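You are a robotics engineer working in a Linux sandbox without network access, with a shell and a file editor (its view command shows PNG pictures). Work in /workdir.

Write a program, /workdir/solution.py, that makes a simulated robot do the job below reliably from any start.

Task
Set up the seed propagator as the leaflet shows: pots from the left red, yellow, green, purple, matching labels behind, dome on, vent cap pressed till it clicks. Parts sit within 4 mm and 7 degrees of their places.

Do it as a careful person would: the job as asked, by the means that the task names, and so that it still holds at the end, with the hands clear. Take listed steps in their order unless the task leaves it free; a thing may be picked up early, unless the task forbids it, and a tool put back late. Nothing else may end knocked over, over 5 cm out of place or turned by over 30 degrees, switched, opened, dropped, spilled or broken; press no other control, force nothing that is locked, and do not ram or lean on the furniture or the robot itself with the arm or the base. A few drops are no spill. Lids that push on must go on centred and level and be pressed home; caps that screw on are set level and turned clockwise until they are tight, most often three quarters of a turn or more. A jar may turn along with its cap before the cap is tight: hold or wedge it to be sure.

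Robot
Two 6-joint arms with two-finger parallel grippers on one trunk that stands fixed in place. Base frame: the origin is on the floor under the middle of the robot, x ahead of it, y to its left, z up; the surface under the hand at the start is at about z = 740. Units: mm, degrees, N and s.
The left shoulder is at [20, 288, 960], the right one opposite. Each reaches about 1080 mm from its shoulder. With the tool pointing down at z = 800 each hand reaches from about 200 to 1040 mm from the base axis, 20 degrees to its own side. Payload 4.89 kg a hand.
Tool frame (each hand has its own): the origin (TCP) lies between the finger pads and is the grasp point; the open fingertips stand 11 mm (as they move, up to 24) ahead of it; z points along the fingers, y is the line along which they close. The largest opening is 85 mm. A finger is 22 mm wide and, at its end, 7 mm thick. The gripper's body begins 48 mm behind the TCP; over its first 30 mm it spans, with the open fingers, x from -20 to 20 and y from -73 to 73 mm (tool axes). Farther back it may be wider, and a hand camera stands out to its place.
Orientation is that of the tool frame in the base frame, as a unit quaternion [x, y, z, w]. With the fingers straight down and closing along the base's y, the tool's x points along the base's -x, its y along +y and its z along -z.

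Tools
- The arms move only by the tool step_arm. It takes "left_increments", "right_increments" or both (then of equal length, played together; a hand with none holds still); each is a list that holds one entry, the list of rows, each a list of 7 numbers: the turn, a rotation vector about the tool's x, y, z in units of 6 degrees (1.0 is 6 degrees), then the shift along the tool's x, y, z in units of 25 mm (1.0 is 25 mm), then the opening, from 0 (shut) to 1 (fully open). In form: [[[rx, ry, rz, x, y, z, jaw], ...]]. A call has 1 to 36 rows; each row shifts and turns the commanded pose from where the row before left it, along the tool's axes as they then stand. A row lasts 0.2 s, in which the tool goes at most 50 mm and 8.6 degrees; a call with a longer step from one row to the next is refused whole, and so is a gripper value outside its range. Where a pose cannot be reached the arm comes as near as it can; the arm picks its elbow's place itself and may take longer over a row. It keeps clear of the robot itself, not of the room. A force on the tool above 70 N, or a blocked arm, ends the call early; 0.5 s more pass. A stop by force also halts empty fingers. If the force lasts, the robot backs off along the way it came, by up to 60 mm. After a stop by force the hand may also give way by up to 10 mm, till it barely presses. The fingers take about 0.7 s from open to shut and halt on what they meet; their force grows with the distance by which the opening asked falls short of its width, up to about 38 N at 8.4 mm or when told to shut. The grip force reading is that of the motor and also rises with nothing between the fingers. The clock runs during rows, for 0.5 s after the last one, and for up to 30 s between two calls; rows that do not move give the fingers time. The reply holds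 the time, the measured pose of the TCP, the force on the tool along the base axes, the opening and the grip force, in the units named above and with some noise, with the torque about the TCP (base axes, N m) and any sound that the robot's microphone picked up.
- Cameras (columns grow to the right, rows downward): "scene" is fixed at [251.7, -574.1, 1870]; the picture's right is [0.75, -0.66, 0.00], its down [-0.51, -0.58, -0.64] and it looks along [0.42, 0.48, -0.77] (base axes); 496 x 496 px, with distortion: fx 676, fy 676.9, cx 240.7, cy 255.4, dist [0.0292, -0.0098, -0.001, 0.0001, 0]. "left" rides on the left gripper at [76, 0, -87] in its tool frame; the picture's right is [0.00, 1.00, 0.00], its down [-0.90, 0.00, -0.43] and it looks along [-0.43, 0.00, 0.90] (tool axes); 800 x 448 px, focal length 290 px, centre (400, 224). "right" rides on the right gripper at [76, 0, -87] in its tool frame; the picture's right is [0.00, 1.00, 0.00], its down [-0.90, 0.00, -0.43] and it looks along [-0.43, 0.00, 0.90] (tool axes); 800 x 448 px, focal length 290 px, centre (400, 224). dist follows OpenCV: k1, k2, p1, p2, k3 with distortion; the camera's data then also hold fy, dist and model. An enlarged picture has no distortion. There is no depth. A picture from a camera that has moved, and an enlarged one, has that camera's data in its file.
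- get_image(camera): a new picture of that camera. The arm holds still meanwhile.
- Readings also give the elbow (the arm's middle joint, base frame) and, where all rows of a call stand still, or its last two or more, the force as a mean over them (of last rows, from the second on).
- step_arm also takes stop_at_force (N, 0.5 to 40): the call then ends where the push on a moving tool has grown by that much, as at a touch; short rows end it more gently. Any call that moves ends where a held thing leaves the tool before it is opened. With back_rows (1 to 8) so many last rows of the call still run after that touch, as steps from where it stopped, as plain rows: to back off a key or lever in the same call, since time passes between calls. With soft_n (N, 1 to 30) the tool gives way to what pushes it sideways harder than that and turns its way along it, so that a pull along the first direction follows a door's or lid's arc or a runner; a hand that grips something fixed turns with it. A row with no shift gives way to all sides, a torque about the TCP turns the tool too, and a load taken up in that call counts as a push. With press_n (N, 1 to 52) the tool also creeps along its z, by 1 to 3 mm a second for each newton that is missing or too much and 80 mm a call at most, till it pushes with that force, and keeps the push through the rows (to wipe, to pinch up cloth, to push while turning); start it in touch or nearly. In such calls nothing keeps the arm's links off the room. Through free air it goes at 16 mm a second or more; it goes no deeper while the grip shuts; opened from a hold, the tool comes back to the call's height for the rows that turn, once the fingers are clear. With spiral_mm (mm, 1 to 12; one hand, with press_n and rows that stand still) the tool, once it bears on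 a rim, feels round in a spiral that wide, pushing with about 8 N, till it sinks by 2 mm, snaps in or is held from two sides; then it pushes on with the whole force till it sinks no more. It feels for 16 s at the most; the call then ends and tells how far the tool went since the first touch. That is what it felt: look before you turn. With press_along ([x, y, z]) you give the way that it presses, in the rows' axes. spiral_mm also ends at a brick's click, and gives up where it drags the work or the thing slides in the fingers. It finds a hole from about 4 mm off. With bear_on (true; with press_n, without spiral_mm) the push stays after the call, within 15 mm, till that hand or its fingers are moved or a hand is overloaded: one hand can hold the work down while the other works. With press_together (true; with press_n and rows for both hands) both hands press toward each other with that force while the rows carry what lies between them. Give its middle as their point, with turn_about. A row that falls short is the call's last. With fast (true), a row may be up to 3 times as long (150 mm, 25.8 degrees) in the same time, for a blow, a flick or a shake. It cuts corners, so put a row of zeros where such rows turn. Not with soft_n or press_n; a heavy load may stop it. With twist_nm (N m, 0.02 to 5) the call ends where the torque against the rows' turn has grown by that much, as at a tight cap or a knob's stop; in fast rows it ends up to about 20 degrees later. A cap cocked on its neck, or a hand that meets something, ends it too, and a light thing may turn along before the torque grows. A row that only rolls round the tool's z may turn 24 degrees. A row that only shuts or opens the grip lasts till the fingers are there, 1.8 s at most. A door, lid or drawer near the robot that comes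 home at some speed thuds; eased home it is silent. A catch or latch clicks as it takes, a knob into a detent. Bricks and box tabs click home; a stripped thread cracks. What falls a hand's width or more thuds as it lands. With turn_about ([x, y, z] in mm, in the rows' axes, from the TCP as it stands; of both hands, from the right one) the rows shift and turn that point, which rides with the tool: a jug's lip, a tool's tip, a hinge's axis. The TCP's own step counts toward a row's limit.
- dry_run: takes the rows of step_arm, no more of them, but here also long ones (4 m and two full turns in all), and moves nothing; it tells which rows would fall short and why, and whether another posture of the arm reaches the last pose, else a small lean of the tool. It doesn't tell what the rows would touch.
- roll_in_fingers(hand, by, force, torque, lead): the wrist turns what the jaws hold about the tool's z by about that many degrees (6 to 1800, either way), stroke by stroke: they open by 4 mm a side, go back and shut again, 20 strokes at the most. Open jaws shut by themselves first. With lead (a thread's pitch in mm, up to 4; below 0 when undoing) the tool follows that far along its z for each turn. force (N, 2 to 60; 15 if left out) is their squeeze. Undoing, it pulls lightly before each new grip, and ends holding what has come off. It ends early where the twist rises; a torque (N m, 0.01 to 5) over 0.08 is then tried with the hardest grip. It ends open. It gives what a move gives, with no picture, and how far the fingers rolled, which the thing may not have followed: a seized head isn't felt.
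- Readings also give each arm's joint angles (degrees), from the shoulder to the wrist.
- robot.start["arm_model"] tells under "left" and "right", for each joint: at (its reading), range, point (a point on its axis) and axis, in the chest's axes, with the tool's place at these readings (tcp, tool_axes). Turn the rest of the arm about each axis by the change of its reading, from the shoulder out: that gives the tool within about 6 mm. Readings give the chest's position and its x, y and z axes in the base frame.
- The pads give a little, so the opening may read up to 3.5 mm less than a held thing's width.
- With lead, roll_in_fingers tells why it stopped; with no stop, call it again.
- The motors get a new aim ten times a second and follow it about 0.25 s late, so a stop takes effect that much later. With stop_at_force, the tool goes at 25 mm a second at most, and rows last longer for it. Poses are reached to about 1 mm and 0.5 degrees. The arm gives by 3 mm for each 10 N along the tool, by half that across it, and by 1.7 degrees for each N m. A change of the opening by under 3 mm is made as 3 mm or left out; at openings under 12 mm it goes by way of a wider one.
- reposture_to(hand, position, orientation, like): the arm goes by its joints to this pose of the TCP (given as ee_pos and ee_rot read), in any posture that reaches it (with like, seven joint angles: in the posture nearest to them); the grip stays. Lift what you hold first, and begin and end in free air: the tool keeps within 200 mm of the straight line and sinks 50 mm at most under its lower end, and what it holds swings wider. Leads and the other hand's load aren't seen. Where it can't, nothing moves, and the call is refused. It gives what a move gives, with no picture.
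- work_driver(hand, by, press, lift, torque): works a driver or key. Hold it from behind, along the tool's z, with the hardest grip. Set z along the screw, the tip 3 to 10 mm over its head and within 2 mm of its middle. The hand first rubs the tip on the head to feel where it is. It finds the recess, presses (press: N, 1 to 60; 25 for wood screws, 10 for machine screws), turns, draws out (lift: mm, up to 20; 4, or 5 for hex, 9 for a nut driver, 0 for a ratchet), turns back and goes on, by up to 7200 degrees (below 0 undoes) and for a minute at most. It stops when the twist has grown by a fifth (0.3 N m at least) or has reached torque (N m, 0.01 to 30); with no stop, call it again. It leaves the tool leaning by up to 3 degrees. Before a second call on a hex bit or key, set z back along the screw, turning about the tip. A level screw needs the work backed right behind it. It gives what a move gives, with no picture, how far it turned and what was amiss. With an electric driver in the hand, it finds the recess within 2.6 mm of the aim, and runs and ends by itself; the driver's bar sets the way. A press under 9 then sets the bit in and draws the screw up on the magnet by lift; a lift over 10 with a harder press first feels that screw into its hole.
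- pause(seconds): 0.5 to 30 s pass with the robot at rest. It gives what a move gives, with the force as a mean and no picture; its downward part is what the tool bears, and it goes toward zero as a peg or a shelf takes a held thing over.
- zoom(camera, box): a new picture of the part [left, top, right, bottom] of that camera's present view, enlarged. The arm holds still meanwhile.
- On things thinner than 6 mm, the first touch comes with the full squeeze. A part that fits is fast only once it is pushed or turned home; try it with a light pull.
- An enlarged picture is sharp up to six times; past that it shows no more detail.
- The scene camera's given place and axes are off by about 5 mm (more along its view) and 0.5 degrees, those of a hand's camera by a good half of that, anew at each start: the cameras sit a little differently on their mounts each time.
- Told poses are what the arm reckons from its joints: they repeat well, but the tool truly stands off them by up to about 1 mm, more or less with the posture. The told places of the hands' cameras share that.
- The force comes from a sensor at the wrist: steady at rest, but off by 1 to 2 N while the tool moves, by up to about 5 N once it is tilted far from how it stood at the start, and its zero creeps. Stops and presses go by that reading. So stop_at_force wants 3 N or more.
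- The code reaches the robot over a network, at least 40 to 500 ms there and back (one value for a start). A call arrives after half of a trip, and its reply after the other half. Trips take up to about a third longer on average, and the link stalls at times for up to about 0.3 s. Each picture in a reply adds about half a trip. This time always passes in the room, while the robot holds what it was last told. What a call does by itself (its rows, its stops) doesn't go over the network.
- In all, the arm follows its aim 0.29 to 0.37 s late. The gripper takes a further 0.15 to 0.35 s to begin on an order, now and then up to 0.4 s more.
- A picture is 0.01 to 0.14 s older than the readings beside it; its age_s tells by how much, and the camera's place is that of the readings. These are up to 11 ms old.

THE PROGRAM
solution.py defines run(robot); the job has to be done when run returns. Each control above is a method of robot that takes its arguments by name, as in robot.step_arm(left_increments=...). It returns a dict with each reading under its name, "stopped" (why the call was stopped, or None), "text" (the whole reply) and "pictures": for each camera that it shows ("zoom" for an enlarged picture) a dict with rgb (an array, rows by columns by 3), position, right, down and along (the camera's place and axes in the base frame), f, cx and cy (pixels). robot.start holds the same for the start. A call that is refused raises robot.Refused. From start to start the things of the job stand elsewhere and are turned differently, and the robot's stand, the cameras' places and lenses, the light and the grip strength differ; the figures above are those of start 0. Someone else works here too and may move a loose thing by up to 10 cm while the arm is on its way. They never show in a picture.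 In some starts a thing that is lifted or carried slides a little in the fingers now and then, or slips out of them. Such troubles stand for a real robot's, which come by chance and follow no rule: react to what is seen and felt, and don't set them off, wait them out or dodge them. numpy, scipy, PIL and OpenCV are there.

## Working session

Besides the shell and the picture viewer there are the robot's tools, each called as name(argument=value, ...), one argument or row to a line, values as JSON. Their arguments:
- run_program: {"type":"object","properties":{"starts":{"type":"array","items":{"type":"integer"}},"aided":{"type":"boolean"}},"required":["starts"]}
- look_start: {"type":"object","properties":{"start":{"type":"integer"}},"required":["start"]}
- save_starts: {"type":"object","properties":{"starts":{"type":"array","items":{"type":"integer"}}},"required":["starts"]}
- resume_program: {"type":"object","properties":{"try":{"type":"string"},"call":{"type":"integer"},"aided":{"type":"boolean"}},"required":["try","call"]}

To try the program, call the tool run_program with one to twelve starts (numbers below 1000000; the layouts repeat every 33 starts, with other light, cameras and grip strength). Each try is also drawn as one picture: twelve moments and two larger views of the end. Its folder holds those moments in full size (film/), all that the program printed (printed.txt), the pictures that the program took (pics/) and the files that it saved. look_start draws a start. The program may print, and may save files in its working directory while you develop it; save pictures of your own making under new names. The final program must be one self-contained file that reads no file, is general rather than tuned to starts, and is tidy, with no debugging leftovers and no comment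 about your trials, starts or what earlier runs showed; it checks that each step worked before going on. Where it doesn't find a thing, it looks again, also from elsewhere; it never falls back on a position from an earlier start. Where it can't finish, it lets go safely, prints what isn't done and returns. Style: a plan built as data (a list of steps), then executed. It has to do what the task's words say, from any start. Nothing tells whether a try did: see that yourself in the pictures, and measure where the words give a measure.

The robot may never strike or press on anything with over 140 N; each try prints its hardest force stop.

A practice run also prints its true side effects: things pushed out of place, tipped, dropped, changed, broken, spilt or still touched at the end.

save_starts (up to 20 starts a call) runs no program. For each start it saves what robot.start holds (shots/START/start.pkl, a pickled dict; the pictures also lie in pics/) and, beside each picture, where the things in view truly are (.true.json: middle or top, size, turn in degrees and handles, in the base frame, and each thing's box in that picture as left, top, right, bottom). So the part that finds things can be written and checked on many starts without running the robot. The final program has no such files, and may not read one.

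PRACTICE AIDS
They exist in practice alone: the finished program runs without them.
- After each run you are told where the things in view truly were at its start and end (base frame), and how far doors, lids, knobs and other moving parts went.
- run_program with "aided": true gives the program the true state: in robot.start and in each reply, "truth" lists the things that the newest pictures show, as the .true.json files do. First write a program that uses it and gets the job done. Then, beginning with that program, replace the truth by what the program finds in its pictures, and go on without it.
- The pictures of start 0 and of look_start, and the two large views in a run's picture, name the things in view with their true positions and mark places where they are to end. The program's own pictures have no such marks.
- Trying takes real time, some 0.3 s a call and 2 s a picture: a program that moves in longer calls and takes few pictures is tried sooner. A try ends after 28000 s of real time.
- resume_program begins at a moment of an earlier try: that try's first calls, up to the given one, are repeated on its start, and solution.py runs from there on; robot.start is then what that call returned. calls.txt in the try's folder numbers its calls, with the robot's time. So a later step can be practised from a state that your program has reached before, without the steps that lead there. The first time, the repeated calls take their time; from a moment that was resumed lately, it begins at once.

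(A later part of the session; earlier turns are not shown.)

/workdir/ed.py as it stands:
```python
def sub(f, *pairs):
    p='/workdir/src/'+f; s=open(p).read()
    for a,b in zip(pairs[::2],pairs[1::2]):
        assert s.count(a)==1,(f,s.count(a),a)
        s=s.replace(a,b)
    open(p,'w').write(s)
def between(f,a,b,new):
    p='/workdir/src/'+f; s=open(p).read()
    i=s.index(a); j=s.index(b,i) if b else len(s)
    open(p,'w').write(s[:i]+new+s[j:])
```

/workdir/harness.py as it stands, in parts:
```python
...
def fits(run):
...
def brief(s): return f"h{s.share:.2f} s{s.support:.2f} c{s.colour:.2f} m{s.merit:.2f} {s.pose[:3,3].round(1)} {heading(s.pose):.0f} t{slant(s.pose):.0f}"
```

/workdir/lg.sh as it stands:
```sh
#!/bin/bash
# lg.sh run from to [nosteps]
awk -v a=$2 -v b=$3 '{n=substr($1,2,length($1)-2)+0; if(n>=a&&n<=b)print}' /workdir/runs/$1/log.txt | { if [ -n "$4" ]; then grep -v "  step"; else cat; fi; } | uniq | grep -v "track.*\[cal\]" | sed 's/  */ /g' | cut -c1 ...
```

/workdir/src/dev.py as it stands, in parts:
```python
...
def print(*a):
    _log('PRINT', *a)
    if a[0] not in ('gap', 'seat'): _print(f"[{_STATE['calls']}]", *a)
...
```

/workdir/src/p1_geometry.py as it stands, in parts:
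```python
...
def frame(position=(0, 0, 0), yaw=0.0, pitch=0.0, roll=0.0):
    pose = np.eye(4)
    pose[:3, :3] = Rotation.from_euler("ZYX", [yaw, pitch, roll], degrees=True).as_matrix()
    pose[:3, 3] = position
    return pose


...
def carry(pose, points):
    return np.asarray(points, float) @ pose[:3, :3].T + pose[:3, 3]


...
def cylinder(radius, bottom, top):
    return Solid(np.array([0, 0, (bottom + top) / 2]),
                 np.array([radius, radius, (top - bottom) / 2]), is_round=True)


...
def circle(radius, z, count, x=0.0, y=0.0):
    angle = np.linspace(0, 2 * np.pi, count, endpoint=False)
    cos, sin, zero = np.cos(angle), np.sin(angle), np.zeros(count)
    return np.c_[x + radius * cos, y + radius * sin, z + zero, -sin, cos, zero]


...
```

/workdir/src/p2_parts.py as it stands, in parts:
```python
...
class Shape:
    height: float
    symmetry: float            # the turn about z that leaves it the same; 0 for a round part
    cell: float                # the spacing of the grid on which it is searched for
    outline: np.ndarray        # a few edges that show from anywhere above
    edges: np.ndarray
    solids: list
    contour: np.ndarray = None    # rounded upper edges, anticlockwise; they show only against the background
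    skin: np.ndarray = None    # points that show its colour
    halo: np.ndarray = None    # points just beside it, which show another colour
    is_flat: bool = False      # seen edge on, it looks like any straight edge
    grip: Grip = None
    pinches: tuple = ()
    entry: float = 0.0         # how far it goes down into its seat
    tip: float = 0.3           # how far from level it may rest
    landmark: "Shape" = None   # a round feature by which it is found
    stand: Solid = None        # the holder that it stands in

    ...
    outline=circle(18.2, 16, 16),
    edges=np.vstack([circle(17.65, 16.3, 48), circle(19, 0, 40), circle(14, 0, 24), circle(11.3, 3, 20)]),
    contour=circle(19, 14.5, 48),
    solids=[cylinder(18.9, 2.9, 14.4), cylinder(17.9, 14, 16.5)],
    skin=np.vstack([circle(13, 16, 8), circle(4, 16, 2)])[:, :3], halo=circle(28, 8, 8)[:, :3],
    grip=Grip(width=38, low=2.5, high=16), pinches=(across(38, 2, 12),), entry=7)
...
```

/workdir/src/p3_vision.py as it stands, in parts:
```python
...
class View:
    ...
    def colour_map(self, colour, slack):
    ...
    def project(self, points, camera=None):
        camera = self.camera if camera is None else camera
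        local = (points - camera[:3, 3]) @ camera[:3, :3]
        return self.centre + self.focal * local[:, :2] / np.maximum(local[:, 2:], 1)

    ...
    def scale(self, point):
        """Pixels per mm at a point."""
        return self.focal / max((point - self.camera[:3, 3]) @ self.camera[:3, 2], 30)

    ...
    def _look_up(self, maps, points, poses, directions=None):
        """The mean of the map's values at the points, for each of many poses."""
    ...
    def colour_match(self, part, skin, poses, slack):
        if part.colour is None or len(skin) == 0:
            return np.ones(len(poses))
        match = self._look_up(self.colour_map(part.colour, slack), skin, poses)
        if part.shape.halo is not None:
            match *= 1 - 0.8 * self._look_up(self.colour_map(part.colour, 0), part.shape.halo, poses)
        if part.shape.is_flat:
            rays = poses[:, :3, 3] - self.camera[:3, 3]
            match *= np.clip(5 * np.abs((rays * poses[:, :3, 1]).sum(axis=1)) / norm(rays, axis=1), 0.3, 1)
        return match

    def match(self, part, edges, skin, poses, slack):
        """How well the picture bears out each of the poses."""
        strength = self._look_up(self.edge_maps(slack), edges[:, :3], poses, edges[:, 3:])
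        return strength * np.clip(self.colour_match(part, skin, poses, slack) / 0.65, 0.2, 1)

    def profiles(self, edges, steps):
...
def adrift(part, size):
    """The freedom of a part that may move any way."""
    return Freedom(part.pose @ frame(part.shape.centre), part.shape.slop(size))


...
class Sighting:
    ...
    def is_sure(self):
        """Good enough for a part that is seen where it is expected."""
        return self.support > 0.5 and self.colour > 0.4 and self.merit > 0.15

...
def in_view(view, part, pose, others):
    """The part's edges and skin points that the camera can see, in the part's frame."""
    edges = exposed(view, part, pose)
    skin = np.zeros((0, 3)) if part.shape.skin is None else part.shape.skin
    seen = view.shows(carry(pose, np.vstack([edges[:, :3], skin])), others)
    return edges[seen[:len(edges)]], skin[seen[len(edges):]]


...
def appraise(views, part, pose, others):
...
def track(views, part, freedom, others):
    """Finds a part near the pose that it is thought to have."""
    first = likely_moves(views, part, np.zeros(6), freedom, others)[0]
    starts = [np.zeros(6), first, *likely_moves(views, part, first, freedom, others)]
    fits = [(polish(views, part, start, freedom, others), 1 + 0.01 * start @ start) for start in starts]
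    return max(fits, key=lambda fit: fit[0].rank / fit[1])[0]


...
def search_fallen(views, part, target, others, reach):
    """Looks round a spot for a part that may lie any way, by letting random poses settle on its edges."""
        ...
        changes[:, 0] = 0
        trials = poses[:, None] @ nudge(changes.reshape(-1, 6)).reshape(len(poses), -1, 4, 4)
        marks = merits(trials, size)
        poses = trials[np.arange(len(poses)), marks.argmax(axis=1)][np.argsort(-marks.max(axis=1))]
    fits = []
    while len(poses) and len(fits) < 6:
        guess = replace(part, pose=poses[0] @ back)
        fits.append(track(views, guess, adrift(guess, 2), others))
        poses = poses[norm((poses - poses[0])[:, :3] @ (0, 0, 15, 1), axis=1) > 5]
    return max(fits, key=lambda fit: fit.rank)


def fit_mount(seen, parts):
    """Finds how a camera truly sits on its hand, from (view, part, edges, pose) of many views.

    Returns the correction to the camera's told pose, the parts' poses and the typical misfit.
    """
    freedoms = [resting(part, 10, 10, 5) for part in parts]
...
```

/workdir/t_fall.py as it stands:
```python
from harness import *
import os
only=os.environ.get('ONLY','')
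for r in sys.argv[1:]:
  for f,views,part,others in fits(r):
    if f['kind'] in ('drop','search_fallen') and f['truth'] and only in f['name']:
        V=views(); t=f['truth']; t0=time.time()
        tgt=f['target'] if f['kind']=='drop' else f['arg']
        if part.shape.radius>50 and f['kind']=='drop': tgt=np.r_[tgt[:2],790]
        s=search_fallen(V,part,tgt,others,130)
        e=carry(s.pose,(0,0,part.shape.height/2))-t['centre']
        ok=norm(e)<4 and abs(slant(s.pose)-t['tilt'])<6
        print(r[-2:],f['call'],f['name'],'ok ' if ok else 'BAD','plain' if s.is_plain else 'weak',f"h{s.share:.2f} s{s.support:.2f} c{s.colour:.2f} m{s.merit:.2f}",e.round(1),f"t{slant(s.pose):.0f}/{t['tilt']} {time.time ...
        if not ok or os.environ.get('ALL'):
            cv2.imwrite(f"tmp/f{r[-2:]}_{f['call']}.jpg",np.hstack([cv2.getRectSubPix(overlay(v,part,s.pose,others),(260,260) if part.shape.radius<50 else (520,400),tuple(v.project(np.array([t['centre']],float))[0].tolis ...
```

View /workdir/tmp/a.jpg

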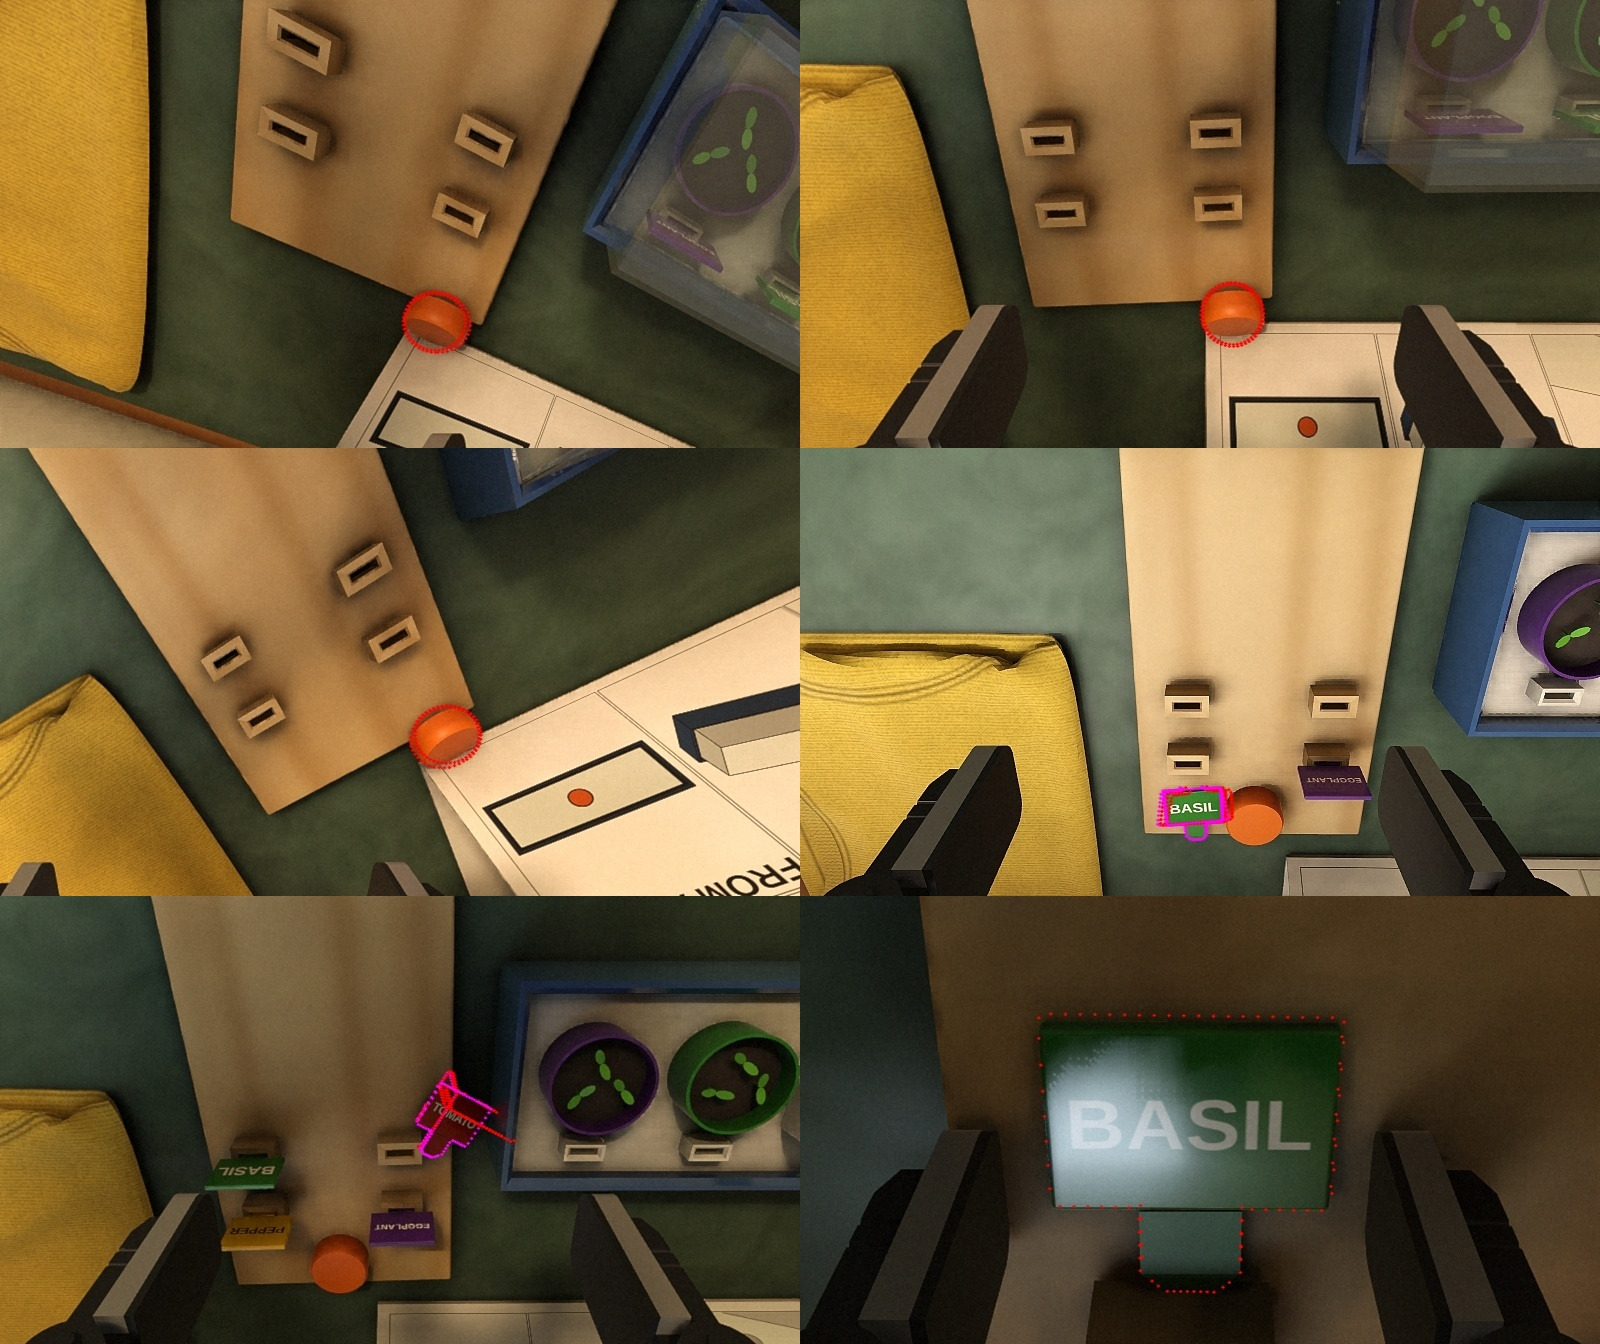

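```bash
cd /workdir && ./lg.sh 020_start36 208 261 x | grep -v "search .*label\|propagator\|track plate" | cut -c1-150;  ./lg.sh 020_start41 188 272 | grep -v "search .*label\|propagator\|track plate" | awk '{n=substr($1,2)+0; if(n<=194 || (n>=225 && n<=272)) print}' | cut -c1-150
```

```text
[213] track green label no h1.00 s0.42 c0.65 m0.29 [ 923.8 -154.9 750.8] 97.8 t8.3 ERR [-29.2 4.5 19. ] 2.8 tilt 8.3/90
[213] track green label no h1.00 s0.49 c0.80 m0.38 [ 929.1 -158.7 738. ] 94.5 t1.7 ERR [-20.3 1.3 6.5] -0.5 tilt 1.7/90
[213] track green label no h1.00 s0.47 c0.74 m0.32 [ 920.4 -159. 752.7] 95.3 t5.0 ERR [-31.4 0.4 21.1] 0.3 tilt 5.0/90
[213] track green label OK h1.00 s0.51 c0.84 m0.48 [ 928.6 -163.4 739.9] 89.9 t8.0 ERR [-21.5 -0.4 8.2] -5.1 tilt 8.0/90
[213] search_fallen green label OK h0.99 s0.93 c1.00 m0.75 [ 971.6 -158.6 753.9] 94.4 t90.7 ERR [ 0.2 -0.2 0.7] -0.6 tilt 90.7/90
[213] PRINT Trying to stick the green label in: neither hand can take the green label to its place.
[213] route purple label right w 38 slant 5 rel 5 yaw 0 turn 0 0s
[215] track purple label OK h1.00 s0.96 c0.85 m0.84 [899.2 -77.6 752.3] -90.0 t0.2 ERR [ 0.3 -0.6 0.8] 0.0 tilt 0.2/0
[218] track purple label OK h1.00 s1.00 c0.94 m0.85 [899.2 -77.4 752.4] -89.8 t0.1 ERR [ 0.3 -0.4 0.9] 0.2 tilt 0.1/0
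[225] PRINT Trying to stick the purple label in: EXP dropped the purple label.
[231] search_fallen purple label OK h1.00 s0.79 c0.49 m0.42 [ 875.8 -164.5 753.9] -1.5 t90.9 ERR [ 0.4 -1. 0.5] 0.5 tilt 90.9/90
[237] track purple label no h0.96 s0.55 c0.37 m0.24 [ 874.6 -152.2 740.7] 179.8 t8.7 ERR [-2.6 -7.2 9. ] 1.8 tilt 8.7/90
[237] search_fallen purple label OK h1.00 s0.61 c0.47 m0.35 [ 873.3 -164.8 759.7] -2.9 t92.8 ERR [-1.7 -1.4 5.7] -0.9 tilt 92.8/90
[243] track purple label no h0.90 s0.52 c0.39 m0.19 [ 878.3 -153.5 740.6] 2.5 t14.6 ERR [-1.7 -7.8 8.4] 4.5 tilt 14.6/90
[243] track purple label no h1.00 s0.45 c0.57 m0.19 [ 857.3 -141. 752.1] 111.0 t5.4 ERR [-16.7 1.3 20.5] -67.0 tilt 5.4/90
[243] track purple label OK h0.98 s0.54 c0.55 m0.25 [ 864.5 -142. 740.9] 87.7 t22.3 ERR [-3.5 1.3 7.8] 89.7 tilt 22.3/90
[243] search_fallen purple label OK h1.00 s0.79 c0.72 m0.57 [ 874.7 -164.1 756.2] -2.2 t92.7 ERR [-0.5 -0.7 2.2] -0.2 tilt 92.7/90
[243] route purple label right w 43 slant 10 rel 90 yaw -2 turn None 1s
[245] track purple label OK h0.93 s0.84 c0.83 m0.72 [ 875.4 -164.2 754.7] -2.0 t92.1 ERR [ 0.2 -0.7 0.9] 0.0 tilt 92.1/90
[247] PRINT Trying to stick the purple label in: the fingers met something on their way to the purple label.
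[248] route purple label right w 38 slant 2 rel 92 yaw 88 turn None 1s
[250] track purple label OK h0.89 s0.90 c0.99 m0.76 [ 875.8 -164.8 754.7] -1.7 t90.5 ERR [ 0.5 -1.3 1.5] 0.3 tilt 90.5/90
[253] track purple label OK h0.89 s0.96 c0.86 m0.74 [ 875.8 -164.9 754.6] -1.8 t90.4 ERR [ 0.5 -1.4 1.4] 0.2 tilt 90.4/90
[256] track purple label OK h0.79 s0.97 c0.97 m0.79 [ 876.5 -165. 770.4] -1.2 t90.5 ERR [-0. -0.5 1.2] -0.2 tilt 90.5/90
[256] track purple label OK h0.79 s0.97 c0.97 m0.79 [ 876.5 -165.3 771.1] -1.1 t90.9 ERR [-0.1 -0.8 1.8] -0.1 tilt 90.9/90
[261] PRINT Trying to stick the purple label in: the purple label had to be laid aside for a new grasp.
[261] PRINT Trying to stick the green label in: neither hand can take the green label to its place.
[188] step left 17 [449.3, 348.2, 1001.8] F [0.5, -0.7, -1.1] w 85.1 t 445.5 
[189] step right 15 [803.7, 37.4, 937.4] F [0.2, -0.6, 0.0] w 85.1 t 449.7 
[191] step right 7 [771.7, -67.5, 938.2] F [0.2, 0.0, 0.3] w 85.1 t 452.6 
[193] step right 7 [861.9, -184.0, 938.8] F [-0.2, -0.1, 0.0] w 85.1 t 455.6 
[194] track red label no h0.94 s0.43 c0.41 m0.26 [817.1 -26.3 752. ] 60.4 t3.2 ERR [-23. 13.3 18.5] 4.4 tilt 3.2/99
[194] track red label no h0.88 s0.49 c0.50 m0.30 [820.3 -28.4 739.4] 60.6 t2.3 ERR [-19.4 11.1 5.9] 4.6 tilt 2.3/99
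[194] track red label no h1.00 s0.39 c0.48 m0.21 [818.1 -47.3 740.7] 150.3 t0.7 ERR [-20.8 -8.5 7.2] -85.7 tilt 0.7/99
[194] search_fallen red label OK h0.98 s0.84 c1.00 m0.64 [855.7 -50.3 757.7] 56.6 t98.5 ERR [-1.4 -0.2 -0.4] 0.6 tilt 98.5/99
[194] PRINT Trying to stick the red label in: neither hand can take the red label to its place.
[194] route yellow label right w 38 slant 25 rel 25 yaw 3 turn 0 0s
[225] step right 8 [802.7, -48.2, 938.3] F [-0.1, -0.4, -0.3] w 85.1 t 523.1 
[227] step right 8 [771.3, -152.2, 938.7] F [0.6, -0.2, -0.2] w 85.1 t 526.3 
[229] step right 7 [863.0, -270.3, 938.4] F [0.2, 0.1, 0.0] w 85.1 t 529.3 
[230] track green label no h1.00 s0.52 c0.36 m0.19 [ 800.6 -152.7 752.1] 90.1 t7.8 ERR [-25.5 3.3 20.4] -1.9 tilt 7.8/90
[230] track green label no h1.00 s0.47 c0.47 m0.21 [ 803.3 -153.6 740.6] 92.0 t3.2 ERR [-22.4 0.5 9. ] 0.0 tilt 3.2/90
[230] search_fallen green label OK h1.00 s0.91 c0.74 m0.56 [ 845.7 -152.1 754. ] 92.2 t91.6 ERR [-1.8 0.1 0.4] 0.2 tilt 91.6/90
[230] route green label right w 38 slant 0 rel 92 yaw 2 turn None 1s
[231] step right 8 [830.2, -152.1, 797.5] F [-0.2, -0.4, 0.2] w 50.6 t 541.5 
[232] track green label OK h1.00 s0.90 c0.54 m0.54 [ 844.9 -152.3 755.3] 92.6 t92.4 ERR [-2.6 -0.3 1.4] 0.6 tilt 92.4/90
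[233] step right 1 [829.1, -153.4, 785.2] F [0.0, 0.0, 0.2] w 50.6 t 543.4 
[234] step right 12 {'stop_at_force': 6.0} [829.2, -153.2, 773.2] F [0.2, -0.4, 0.9] w 50.6 t 546.8 stopped in row 12 (right hand): TOUCH 
[235] track green label no h1.00 s0.80 c0.35 m0.29 [ 845.1 -152. 754.7] 92.5 t91.7 ERR [-2.4 0.1 1.1] 0.5 tilt 91.7/90
[235] PRINT Trying to stick the green label in: the green label isn't between the fingers.
[236] step right 9 [828.2, -153.6, 817.9] F [0.5, -0.1, 0.0] w 50.6 t 550.3 
[236] route green label left w 38 slant 20 rel 72 yaw -178 turn None 1s
[237] step right 14 [450.1, -350.8, 999.8] F [0.0, 0.1, -0.3] w 85.1 t 555.4 
[238] step left 27 [823.2, -152.5, 799.5] F [1.7, -1.7, 1.0] w 50.6 t 561.9 
[239] track green label OK h1.00 s0.81 c1.00 m0.68 [ 847.1 -151.2 758.3] 92.7 t97.4 ERR [-0.2 0.8 2.6] 0.7 tilt 97.4/90
[239] route green label right w 38 slant 10 rel 107 yaw 3 turn None 1s
[240] step left 27 [450.8, 350.2, 999.3] F [0.7, -0.5, -1.5] w 85.1 t 570.3 
[241] step right 14 [839.1, -153.4, 804.4] F [-0.7, 0.4, -0.5] w 50.6 t 574.2 
[242] track green label OK h1.00 s0.95 c1.00 m0.72 [ 845.8 -152.2 753.9] 92.6 t89.7 ERR [-1.7 -0.2 1. ] 0.6 tilt 89.7/90
[242] route green label right w 38 slant 5 rel 95 yaw 3 turn None 1s
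[243] step right 1 [839.3, -153.4, 806.5] F [-1.0, 0.3, 0.0] w 50.6 t 577.4 
[244] step right 2 [839.0, -153.2, 798.9] F [-0.2, 0.3, 0.1] w 50.6 t 578.7 
[245] track green label OK h1.00 s0.83 c0.87 m0.70 [ 846. -152.1 753.4] 92.6 t89.9 ERR [-1.5 -0.1 0.5] 0.6 tilt 89.9/90
[246] step right 1 [838.7, -152.9, 785.3] F [-0.3, -0.1, 0.3] w 50.6 t 580.6 
[247] step right 13 {'stop_at_force': 6.0} [839.3, -152.6, 774.6] F [-0.1, 0.4, 1.3] w 50.6 t 583.7 stopped in row 11 (right hand): TOUCH 
[248] track green label OK h1.00 s0.92 c0.79 m0.64 [ 846. -152.3 753.6] 92.5 t90.5 ERR [-1.5 -0.2 0.4] 0.5 tilt 90.5/90
[249] MOVED eggplant label [894.0, -66.0, 773.0] [892.0, -62.0, 774.0] yaw -88.0 -87.0 tilt 0
[249] MOVED vent cap [941.0, -107.0, 760.0] [940.0, -101.0, 760.0] yaw -88.0 -87.0 tilt 0
[249] step right 1 [839.8, -152.7, 777.6] F [-1.0, 0.1, 5.3] w 29.4 t 586.0 
[249] PRINT Trying to stick the green label in: the jaws shut to 29 mm on the green label.
[250] step right 9 [843.3, -153.4, 818.7] F [-0.5, 0.2, -0.4] w 29.1 t 588.8 
[250] route purple label right w 38 slant 5 rel 5 yaw 1 turn 0 0s
[251] step right 1 [843.2, -153.3, 827.0] F [-0.3, 0.3, -0.6] w 29.1 t 590.1 
[252] step right 6 [895.5, -64.9, 837.9] F [0.0, -0.2, 0.0] w 50.6 t 592.2 
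[253] track purple label OK h1.00 s0.94 c0.94 m0.78 [891.2 -62.4 751.9] -87.2 t0.3 ERR [-0.7 -0.4 0.4] -0.2 tilt 0.3/0
[253] route purple label right w 38 slant 5 rel 5 yaw 3 turn 0 0s
[254] step right 1 [890.4, -62.6, 837.6] F [0.1, -0.8, -0.1] w 50.6 t 594.1 
[255] track purple label OK h1.00 s0.96 c0.95 m0.78 [891.2 -62.5 751.7] -87.2 t0.2 ERR [-0.7 -0.4 0.2] -0.2 tilt 0.2/0
[256] step right 1 [890.7, -62.3, 823.7] F [0.0, -0.1, -0.1] w 50.6 t 595.9 
[257] step right 10 {'stop_at_force': 6.0} [889.6, -62.4, 795.2] F [0.2, -0.4, 0.1] w 50.6 t 598.8 
[258] track purple label OK h1.00 s1.00 c0.95 m0.81 [891.5 -62.4 751.8] -87.0 t0.1 ERR [-0.5 -0.4 0.3] 0.0 tilt 0.1/0
[259] step right 1 [889.6, -62.4, 795.3] F [0.4, -0.6, 0.2] w 38.1 t 602.1 
[260] step right 6 [889.7, -62.3, 813.6] F [0.5, -0.1, -0.1] w 38.1 t 604.3 
[261] step right 1 [889.7, -62.4, 829.4] F [0.1, -0.2, 0.3] w 38.1 t 605.6 
[262] step right 7 [832.7, 29.2, 862.6] F [0.4, -0.3, -0.2] w 38.1 t 608.0 
[263] track purple label OK h0.79 s0.76 c1.00 m0.72 [833.8 28.8 819.1] -89.8 t1.1 ERR [-0.8 -0.3 -0.4] 0.2 tilt 1.1/0
[263] track purple label OK h0.79 s0.77 c1.00 m0.73 [833.9 28.7 819. ] -90.1 t1.1 ERR [-0.7 -0.3 -0.5] -0.1 tilt 1.1/0
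[265] step right 5 [830.9, 29.2, 844.1] F [-0.2, 0.0, 0.0] w 38.1 t 611.7 
[266] track purple label OK h0.79 s0.77 c0.96 m0.68 [833. 28.9 800.5] -89.6 t0.8 ERR [-1.3 -0.1 -0. ] 0.4 tilt 0.8/1
[266] track purple label OK h0.79 s0.82 c0.97 m0.69 [832.8 28.9 800.1] -89.9 t0.2 ERR [-1.1 -0.1 -0.4] 0.1 tilt 0.2/1
[268] step right 14 {'stop_at_force': 6.0} [830.8, 29.6, 822.7] F [0.3, -0.3, 1.1] w 38.1 t 617.4 stopped in row 14 (right hand): TOUCH 
[268] PRINT gap purple label 0.3
[269] step right 1 [830.8, 29.6, 822.7] F [0.3, -0.2, 0.0] w 44.2 t 619.4 
[270] step right 8 [830.9, 29.4, 867.6] F [0.6, -0.6, -0.6] w 44.2 t 622.0 
[271] track purple label OK h1.00 s0.92 c0.99 m0.72 [832.5 28.8 779. ] -90.0 t0.2 ERR [-1.4 -0.2 0.5] -0.0 tilt 0.2/0
[271] track purple label OK h0.90 s0.98 c0.99 m0.82 [835.2 28.8 776.9] -90.0 t5.3 ERR [-0.7 -0.1 -1.7] -0.0 tilt 5.3/0
[271] PRINT seat purple label [111.1 30.8 0.8] 0.3 False
[271] PRINT Trying to stick the red label in: neither hand can take the red label to its place.
[272] step right 16 [448.1, -347.1, 1000.4] F [0.0, -0.4, 0.0] w 85.1 t 629.6 
[272] PRINT Not done: stick the red label in; stick the green label in; look the pots and labels over; put the dome on; set the vent cap on; press the
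```

```bash
cd /workdir && cat > tmp/t1.py <<'EOF'
import sys; sys.path.insert(0,'/workdir')
from harness import *
for f,views,part,others in fits('020_start34'):
    if f['kind']=='search_fallen' and f['name']=='cap':
        V=views(); t=f['truth']; print(t)
        c=np.array(t['centre'],float)+(0,1.2,2.6)
        p=replace(part,pose=frame(c,0,33)@frame((0,0,-8)))
        s=track(V,p,adrift(p,1),others); print(brief(s), brief(appraise(V,p,p.pose,others)))
        rows=[]
        for pose in (None,p.pose,s.pose):
            row=[]
            for v in V:
                u=v.project(c[None])[0]; K=5
                im=cv2.resize(cv2.getRectSubPix(np.ascontiguousarray(v.rgb[:,:,::-1]),(100,100),tuple(u.tolist())),None,fx=K,fy=K,interpolation=cv2.INTER_CUBIC)
                if pose is not None:
                    for q in v.project(carry(pose,in_view(v,part,pose,others)[0][:,:3])): cv2.circle(im,tuple((((q-u)*K+249.5)*16).astype(int).tolist()),24,(255,0,0),-1,cv2.LINE_AA,4)
                row.append(im)
            rows.append(np.hstack(row))
        cv2.imwrite('tmp/a.jpg',np.vstack(rows)); break
EOF
python3 tmp/t1.py
```

```text
{'name': 'vent cap', 'centre': [971.0, -111.0, 757.0], 'size': [38.0, 38.0, 16.0], 'yaw': -94.0, 'tilt': 33, 'foot_top_z': [739.0, 775.0]}
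h1.00 s0.83 c0.60 m0.52 [ 966.7 -109.7  752.8] -0 t33 h1.00 s0.72 c0.60 m0.51 [ 966.6 -109.8  752.9] 0 t33
```

View /workdir/tmp/a.jpg

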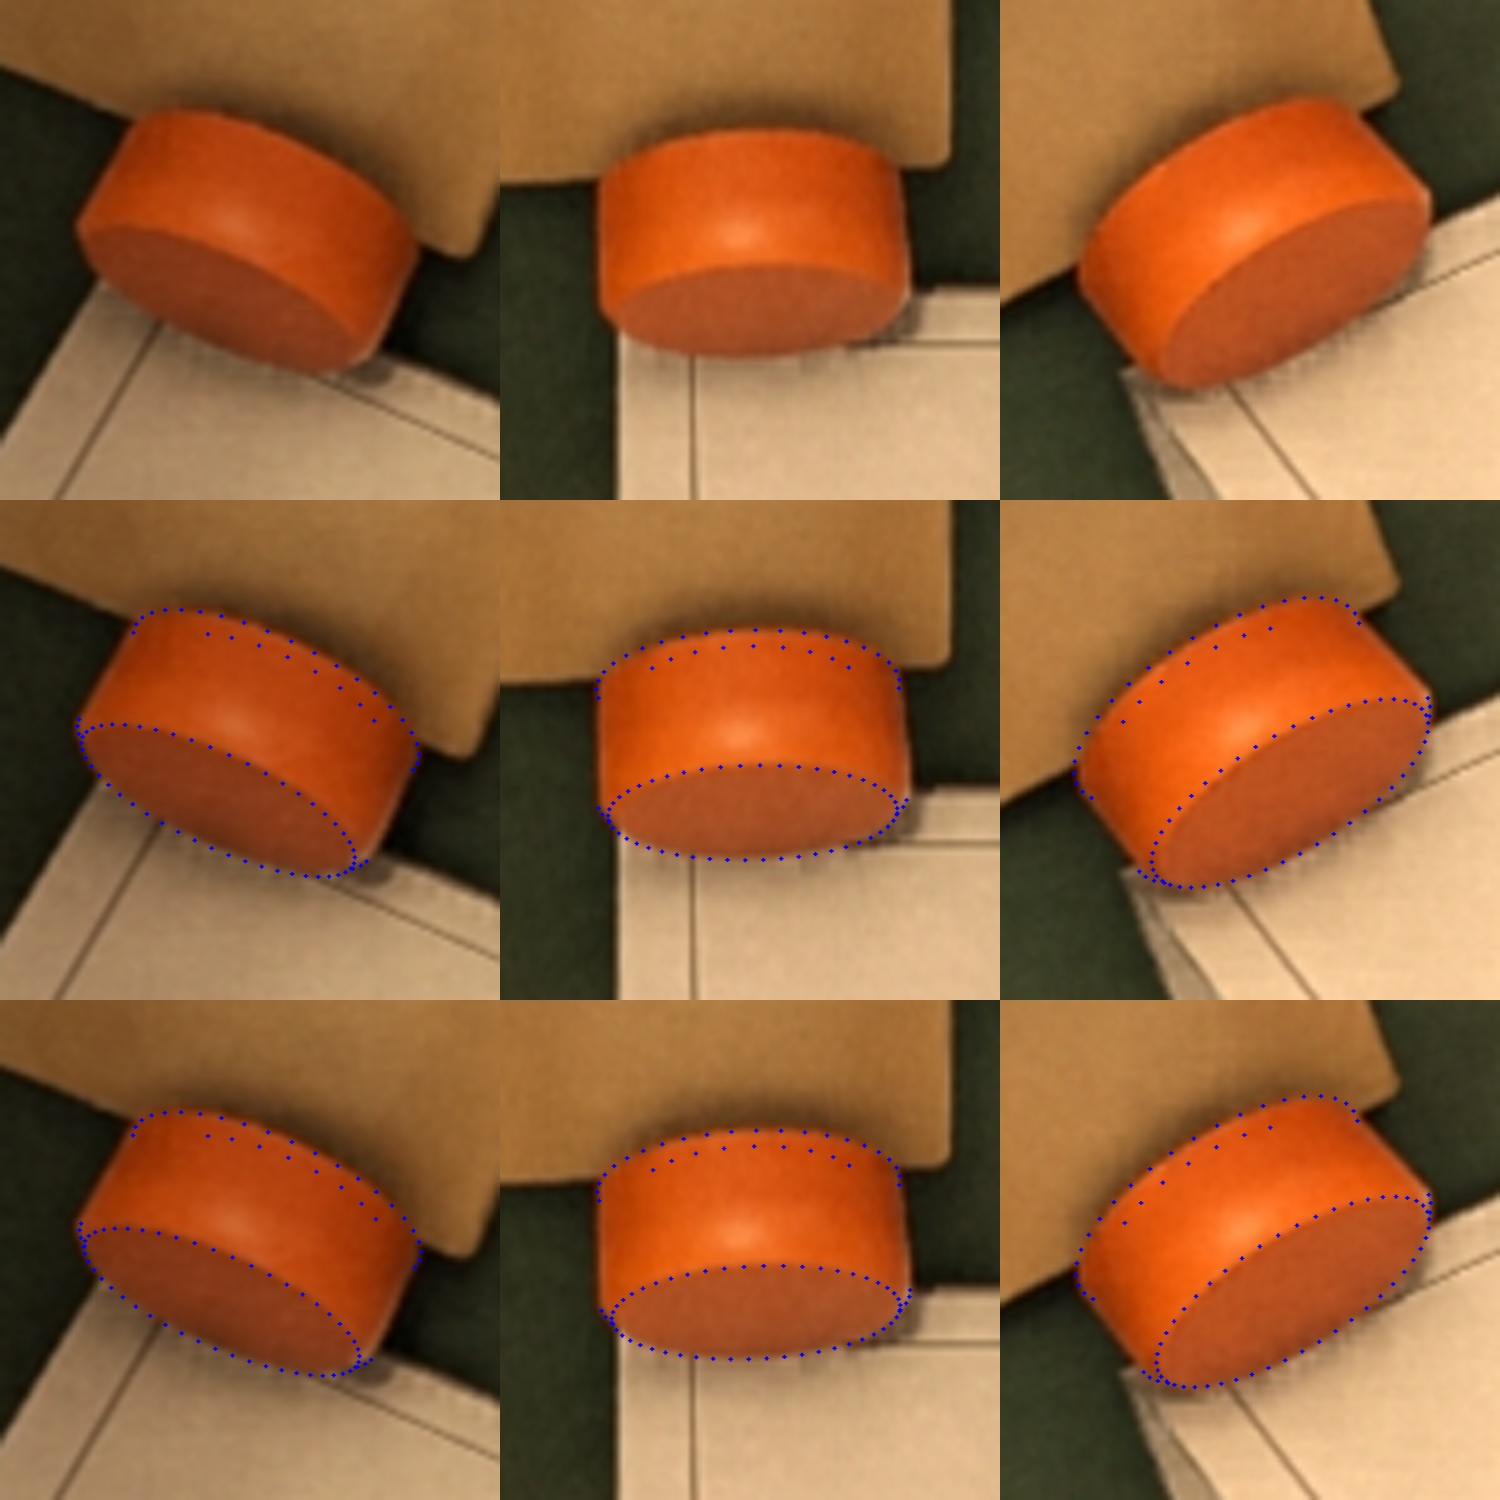

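```bash
cd /workdir && grep -n "slipped" runs/015_start16/log.txt; ./lg.sh 015_start16 240 275 x | grep -v "propag" | head -20; grep "DROP cap" runs/018*/log.txt
```

```text
433:[252] PRINT Trying to set the vent cap on: the cap slipped out of the fingers.
[240] PRINT gap dome -0.2
[243] track dome OK h0.73 s0.88 c1.00 m0.66 [802.2 190.9 781. ] -89.9 t0.7 ERR [-1.2 0.5 -0.5] 0.1 tilt 0.7/0
[243] PRINT seat dome [-0.3 1.6 3.9] 0.4
[243] route cap right lean 15 yaw 10 turn 120
[246] track cap OK h1.00 s0.95 c0.90 m0.68 [940.7 -68.5 751.2] -0.0 t0.1 ERR [ 0.7 -0.5 -0.8] 0.0 tilt 0.1/0
[249] track cap OK h1.00 s0.97 c0.76 m0.73 [940.5 -68.4 751.2] -0.0 t0.2 ERR [ 0.5 -0.3 -0.8] 0.0 tilt 0.2/0
[252] PRINT Trying to set the vent cap on: the cap slipped out of the fingers.
[255] search cap OK h1.00 s0.64 c0.83 m0.58 [916.4 -86.5 752.4] -0.0 t0.0 ERR [ 0.4 -1.5 0.4] 0.0 tilt 0.0/180
[255] search cap no h1.00 s0.49 c0.86 m0.59 [923.2 -86.9 740.7] -0.0 t0.0 ERR [ 7.2 -1.9 -11.3] 0.0 tilt 0.0/180
[255] route cap right lean 15 yaw 10 turn 120
[257] track cap OK h0.98 s0.71 c0.81 m0.51 [909.2 -86.9 759.2] 0.0 t0.1 ERR [-6.8 -1.9 7.2] 0.0 tilt 0.1/180
[257] route cap right lean 15 yaw 10 turn 120
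[260] track cap OK h0.96 s0.69 c0.87 m0.52 [908.4 -87.2 759.6] 0.0 t0.1 ERR [-7.6 -2.2 7.6] 0.0 tilt 0.1/180
[263] track cap OK h0.95 s0.66 c0.64 m0.48 [908.2 -87. 757.3] 0.0 t0.1 ERR [-7.7 -2. 5.3] 0.0 tilt 0.1/180
[268] track cap OK h0.86 s0.70 c0.81 m0.47 [800.7 190. 898.6] 30.2 t1.1 ERR [-5.5 -5.1 5.6] 0.0 tilt 1.1/179
[268] track cap OK h0.86 s0.70 c0.81 m0.48 [800.7 190. 898.5] 30.1 t1.1 ERR [-5.4 -5.1 5.5] 0.0 tilt 1.1/179
[269] track dome OK h0.50 s0.93 c1.00 m0.74 [801.5 189. 781.8] -90.0 t1.0 ERR [-0.6 -0.9 0.3] -0.0 tilt 1.0/0
[271] track cap OK h0.88 s0.71 c0.80 m0.45 [803.1 188.6 880.9] 30.1 t1.3 ERR [-5.7 -5.4 5.9] 0.0 tilt 1.3/179
[271] track cap OK h0.91 s0.61 c0.70 m0.55 [809. 193.4 876.4] 30.1 t4.6 ERR [ 0.5 -0.2 1.4] 0.0 tilt 4.6/179
[272] track dome OK h0.36 s0.91 c1.00 m0.66 [801.4 188.8 782.2] -90.0 t1.1 ERR [-0.7 -0.9 0.6] 0.0 tilt 1.1/0
```

```bash
cd /workdir && python3 - <<'EOF'
from ed import *
sub('p2_parts.py',
"""    skin=np.vstack([circle(13, 16, 8), circle(4, 16, 2)])[:, :3], halo=circle(28, 8, 8)[:, :3],""",
"""    skin=np.vstack([circle(13, 15, 7), circle(12, 4, 5)])[:, :3], halo=circle(28, 0, 8)[:, :3],""",
"    halo: np.ndarray = None    # points just beside it, which show another colour",
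"    halo: np.ndarray = None    # points beside it that show another colour: in its plane if flat, else facing the eye",
"circle(19, 0, 40), circle(14, 0, 24), circle(11.3, 3, 20)]),","circle(19, 0, 40), circle(14, 0, 24)]),",
"cylinder(18.9, 2.9, 14.4)","cylinder(18.9, 0, 14.4)")
sub('p3_vision.py',
"""        if part.shape.halo is not None:
            match *= 1 - 0.8 * self._look_up(self.colour_map(part.colour, 0), part.shape.halo, poses)
        if part.shape.is_flat:
            rays = poses[:, :3, 3] - self.camera[:3, 3]
            match *= np.clip(5 * np.abs((rays * poses[:, :3, 1]).sum(axis=1)) / norm(rays, axis=1), 0.3, 1)
        return match
""","""        if part.shape.is_flat:
            rays = poses[:, :3, 3] - self.camera[:3, 3]
            match *= np.clip(5 * np.abs((rays * poses[:, :3, 1]).sum(axis=1)) / norm(rays, axis=1), 0.3, 1)
        else:
            poses = poses @ frame(part.shape.centre)
            poses[:, :3, :3] = self.camera[:3, :3]
        if part.shape.halo is not None:
            match *= 1 - 0.8 * self._look_up(self.colour_map(part.colour, 0), part.shape.halo, poses)
        return match
""",
"""        return self.support > 0.5 and self.colour > 0.4 and self.merit > 0.15""",
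"""        return self.support > 0.5 and self.merit > 0.15 and self.colour > (0.4 if self.support < 0.75 else 0.2)""")
EOF
cat > tmp/t1.py <<'EOF'
import sys; sys.path.insert(0,'/workdir')
from harness import *
row=[]
for f,views,part,others in fits('015_start16'):
    if f['name']=='cap' and f['call'] in (255,257,260) and f['sure']:
        V=views(); t=f['truth']; c=np.array(t['centre'],float)
        s=search_fallen(V,part,c+(10,10,0),others,100); print(f['call'],brief(s),s.is_plain)
        p=replace(part,pose=frame(c,0,180)@frame((0,0,-8)))
        s2=track(V,p,adrift(p,1),others); print('   true',brief(s2))
        p=replace(part,pose=frame(c,0,0)@frame((0,0,-8)))
        s3=track(V,p,adrift(p,1),others); print('   upright',brief(s3))
        v=V[0]; u=v.project(c[None])[0]; n=int(60*v.scale(c)); K=500/n
        im=cv2.resize(cv2.getRectSubPix(np.ascontiguousarray(v.rgb[:,:,::-1]),(n,n),tuple(u.tolist())),(500,500),interpolation=cv2.INTER_CUBIC)
        for q in v.project(carry(s2.pose,in_view(v,part,s2.pose,others)[0][:,:3])): cv2.circle(im,tuple((((q-u)*K+249.5)*16).astype(int).tolist()),24,(255,0,0),-1,cv2.LINE_AA,4)
        row.append(im)
cv2.imwrite('tmp/a.jpg',np.hstack(row))
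EOF
python3 tmp/t1.py; ONLY=cap python3 t_fall.py 020_start34 020_start42 019_start11 018_start34 018_start36 018_start40 018_start41 018_start42 018_start45 2>&1 | awk 'NR<8 || !/^34/'
```

```text
255 h1.00 s0.70 c0.87 m0.69 [921.8 -86.8 756.1] 11 t176 True
   true h1.00 s0.82 c0.82 m0.66 [915.8 -86.4 767.8] 180 t180
   upright h1.00 s0.66 c0.82 m0.68 [917.1 -86.4 752.4] 0 t7
257 h1.00 s0.64 c0.83 m0.45 [942.2 -80.9 721.5] -135 t0 False
   true h0.98 s0.95 c0.82 m0.63 [916.1 -85.6 767.6] -180 t180
   upright h0.99 s0.60 c0.83 m0.51 [915.8 -85.6 753.2] -0 t5
260 h1.00 s0.65 c0.79 m0.46 [945.  -80.6 718.9] 156 t0 False
   true h0.96 s0.93 c0.79 m0.63 [916.1 -85.8 767.4] -180 t180
   upright h0.99 s0.57 c0.80 m0.50 [915.7 -85.9 753. ] -0 t5
34 379 cap ok  weak h1.00 s0.44 c0.87 m0.50 [-0.4  1.7  2. ] t34/33 3s
34 385 cap BAD weak h1.00 s0.51 c0.86 m0.52 [-0.9  1.1  4.2] t22/33 2s
34 391 cap BAD weak h1.00 s0.56 c0.87 m0.50 [ 1.9  1.5 -0.9] t149/33 2s
34 397 cap BAD weak h0.73 s0.63 c0.88 m0.48 [-2.4  3.   5.6] t147/33 2s
34 404 cap BAD weak h1.00 s0.49 c0.85 m0.46 [ 4.1 -1.2 -3.7] t143/33 3s
34 411 cap BAD weak h0.82 s0.70 c0.63 m0.47 [-157.6 -410.4  -15.6] t52/33 3s
34 418 cap BAD weak h1.00 s0.33 c0.44 m0.23 [-20.8 389.2  -9.8] t109/33 2s
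42 360 cap BAD plain h1.00 s0.59 c0.97 m0.69 [-2.2  0.7  2.4] t14/0 2s
11 250 cap ok  plain h1.00 s0.82 c0.91 m0.76 [-0.9 -0.3 -0.6] t3/0 2s
```

View /workdir/tmp/a.jpg

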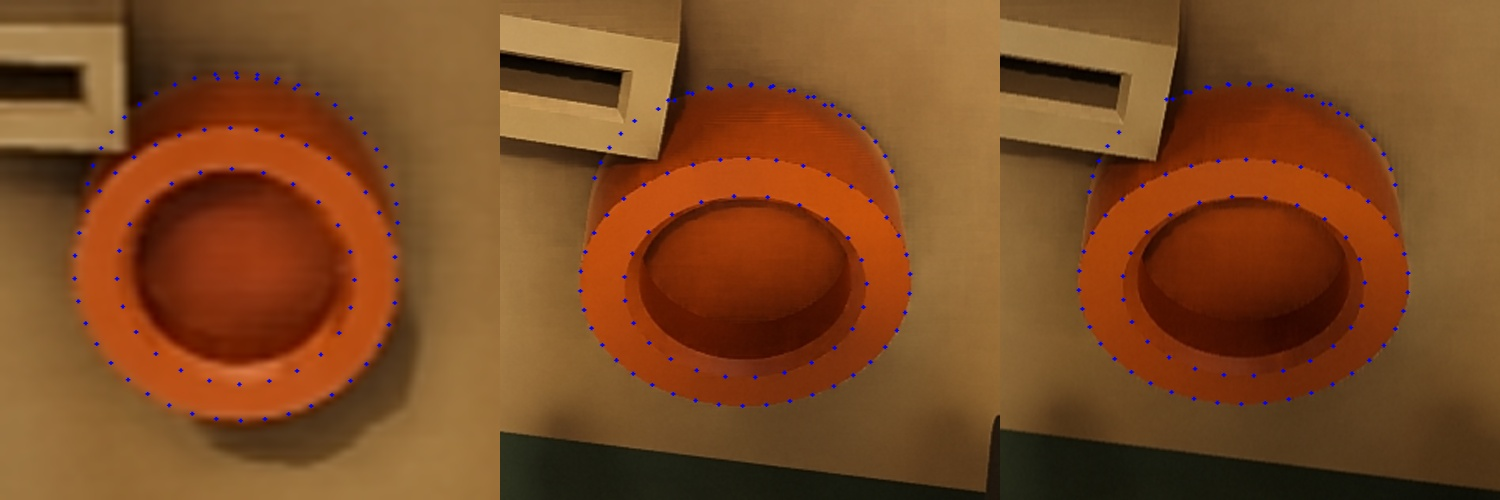

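```bash
cd /workdir && python3 - <<'EOF'
from ed import *
sub('p3_vision.py',
"""        poses = poses[norm((poses - poses[0])[:, :3] @ (0, 0, 15, 1), axis=1) > 5]
    return max(fits, key=lambda fit: fit.rank)
""","""        poses = poses[norm((poses - poses[0])[:, :3] @ (0, 0, 15, 1), axis=1) > 5]
    best = max(fits, key=lambda fit: fit.rank)
    if not shape.symmetry and best.colour > 0.4:
        centre = carry(best.pose, shape.centre)
        for index, up in enumerate(np.linspace(1, -1, 30)):
            guess = replace(part, pose=frame(centre, 137.5 * index, np.degrees(np.arccos(up))) @ back)
            fits.append(track(views, guess, adrift(guess, 2.5), others))
    return max(fits, key=lambda fit: fit.rank)
""")
EOF
python3 tmp/t1.py; ONLY=cap python3 t_fall.py 020_start34 2>&1 | head -9; ONLY=cap python3 t_fall.py 020_start42 019_start11;  ONLY=pot python3 t_fall.py 018_start34 018_start36 018_start40 018_start41 018_start42 018_start45 2>&1
```

```text
255 h1.00 s0.80 c0.82 m0.68 [920.8 -86.9 757.9] -152 t177 True
   true h1.00 s0.82 c0.82 m0.66 [915.8 -86.4 767.8] 180 t180
   upright h1.00 s0.66 c0.82 m0.68 [917.1 -86.4 752.4] 0 t7
257 h1.00 s0.67 c0.83 m0.47 [942.7 -80.7 721. ] -85 t0 False
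   true h0.98 s0.95 c0.82 m0.63 [916.1 -85.6 767.6] -180 t180
   upright h0.99 s0.61 c0.84 m0.51 [915.8 -85.7 753.2] -0 t5
260 h1.00 s0.46 c0.83 m0.42 [936.6 -86.3 732.3] 137 t10 False
   true h0.96 s0.93 c0.79 m0.63 [916.1 -85.8 767.4] -180 t180
   upright h0.99 s0.57 c0.80 m0.49 [915.7 -85.9 753. ] -0 t5
34 379 cap ok  plain h1.00 s0.92 c0.87 m0.60 [0.2 1.5 2.2] t33/33 11s
34 385 cap ok  plain h1.00 s0.91 c0.87 m0.58 [0.1 1.1 3.1] t34/33 11s
34 391 cap ok  plain h1.00 s0.92 c0.87 m0.59 [0.4 1.  2.5] t33/33 11s
34 397 cap ok  plain h0.67 s0.93 c0.88 m0.52 [0.1 1.5 3.1] t34/33 10s
34 404 cap ok  plain h1.00 s0.87 c0.85 m0.54 [ 3.  -0.2 -0.7] t33/33 11s
34 411 cap BAD weak h0.86 s0.66 c0.60 m0.41 [-133.3 -408.4  -12.2] t53/33 10s
34 418 cap BAD weak h0.63 s0.44 c0.60 m0.26 [-122.6  314.    34.2] t126/33 9s
34 425 cap BAD weak h1.00 s0.55 c0.26 m0.20 [-315.9   -8.5  -13.5] t69/33 3s
34 432 cap BAD weak h0.92 s0.33 c0.61 m0.30 [ 67.5 242.2  47.6] t82/33 10s
42 360 cap ok  plain h1.00 s0.91 c0.96 m0.76 [-1.2  0.8  1.2] t1/0 10s
11 250 cap ok  plain h1.00 s0.84 c0.91 m0.74 [-0.6 -0.3 -1.1] t3/0 10s
34 114 green pot ok  plain h1.00 s0.95 c1.00 m0.78 [ 2.6 -0.5  0.4] t0/0 10s
34 131 yellow pot ok  plain h1.00 s0.82 c0.94 m0.79 [1.8 0.  0.5] t0/0 9s
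34 149 red pot ok  plain h1.00 s0.98 c1.00 m0.81 [0.1 1.5 1.7] t0/0 9s
36 132 green pot ok  plain h1.00 s0.95 c0.98 m0.81 [-1.5 -0.2  0.2] t0/0 10s
36 149 yellow pot ok  plain h1.00 s0.96 c0.78 m0.74 [-2.  -0.1 -0.1] t0/0 9s
36 166 red pot ok  plain h1.00 s0.84 c0.98 m0.82 [-1.7 -0.2  0.4] t0/0 9s
41 109 green pot ok  plain h1.00 s0.95 c0.96 m0.80 [1.2 0.9 1.2] t0/0 10s
41 126 yellow pot ok  plain h1.00 s0.97 c0.98 m0.82 [0.9 0.3 1.3] t0/0 9s
41 143 red pot ok  plain h1.00 s0.72 c0.96 m0.65 [0.8 0.1 0.4] t76/76 9s
42 114 green pot ok  plain h1.00 s0.75 c0.98 m0.79 [2.5 1.3 0. ] t1/0 10s
42 131 yellow pot ok  plain h1.00 s0.70 c0.89 m0.79 [ 1.8 -0.2  1.2] t2/0 10s
42 148 red pot BAD weak h0.99 s0.36 c0.69 m0.24 [229.8 -34.4   3.1] t104/76 8s
45 130 green pot ok  plain h1.00 s0.73 c0.97 m0.72 [ 0.7 -1.5  0.8] t1/0 9s
45 147 yellow pot ok  plain h1.00 s0.65 c0.98 m0.76 [ 0.3 -1.5  0.7] t2/0 9s
45 164 red pot ok  plain h1.00 s0.72 c1.00 m0.73 [ 0.2 -1.4  0.9] t1/0 8s
```

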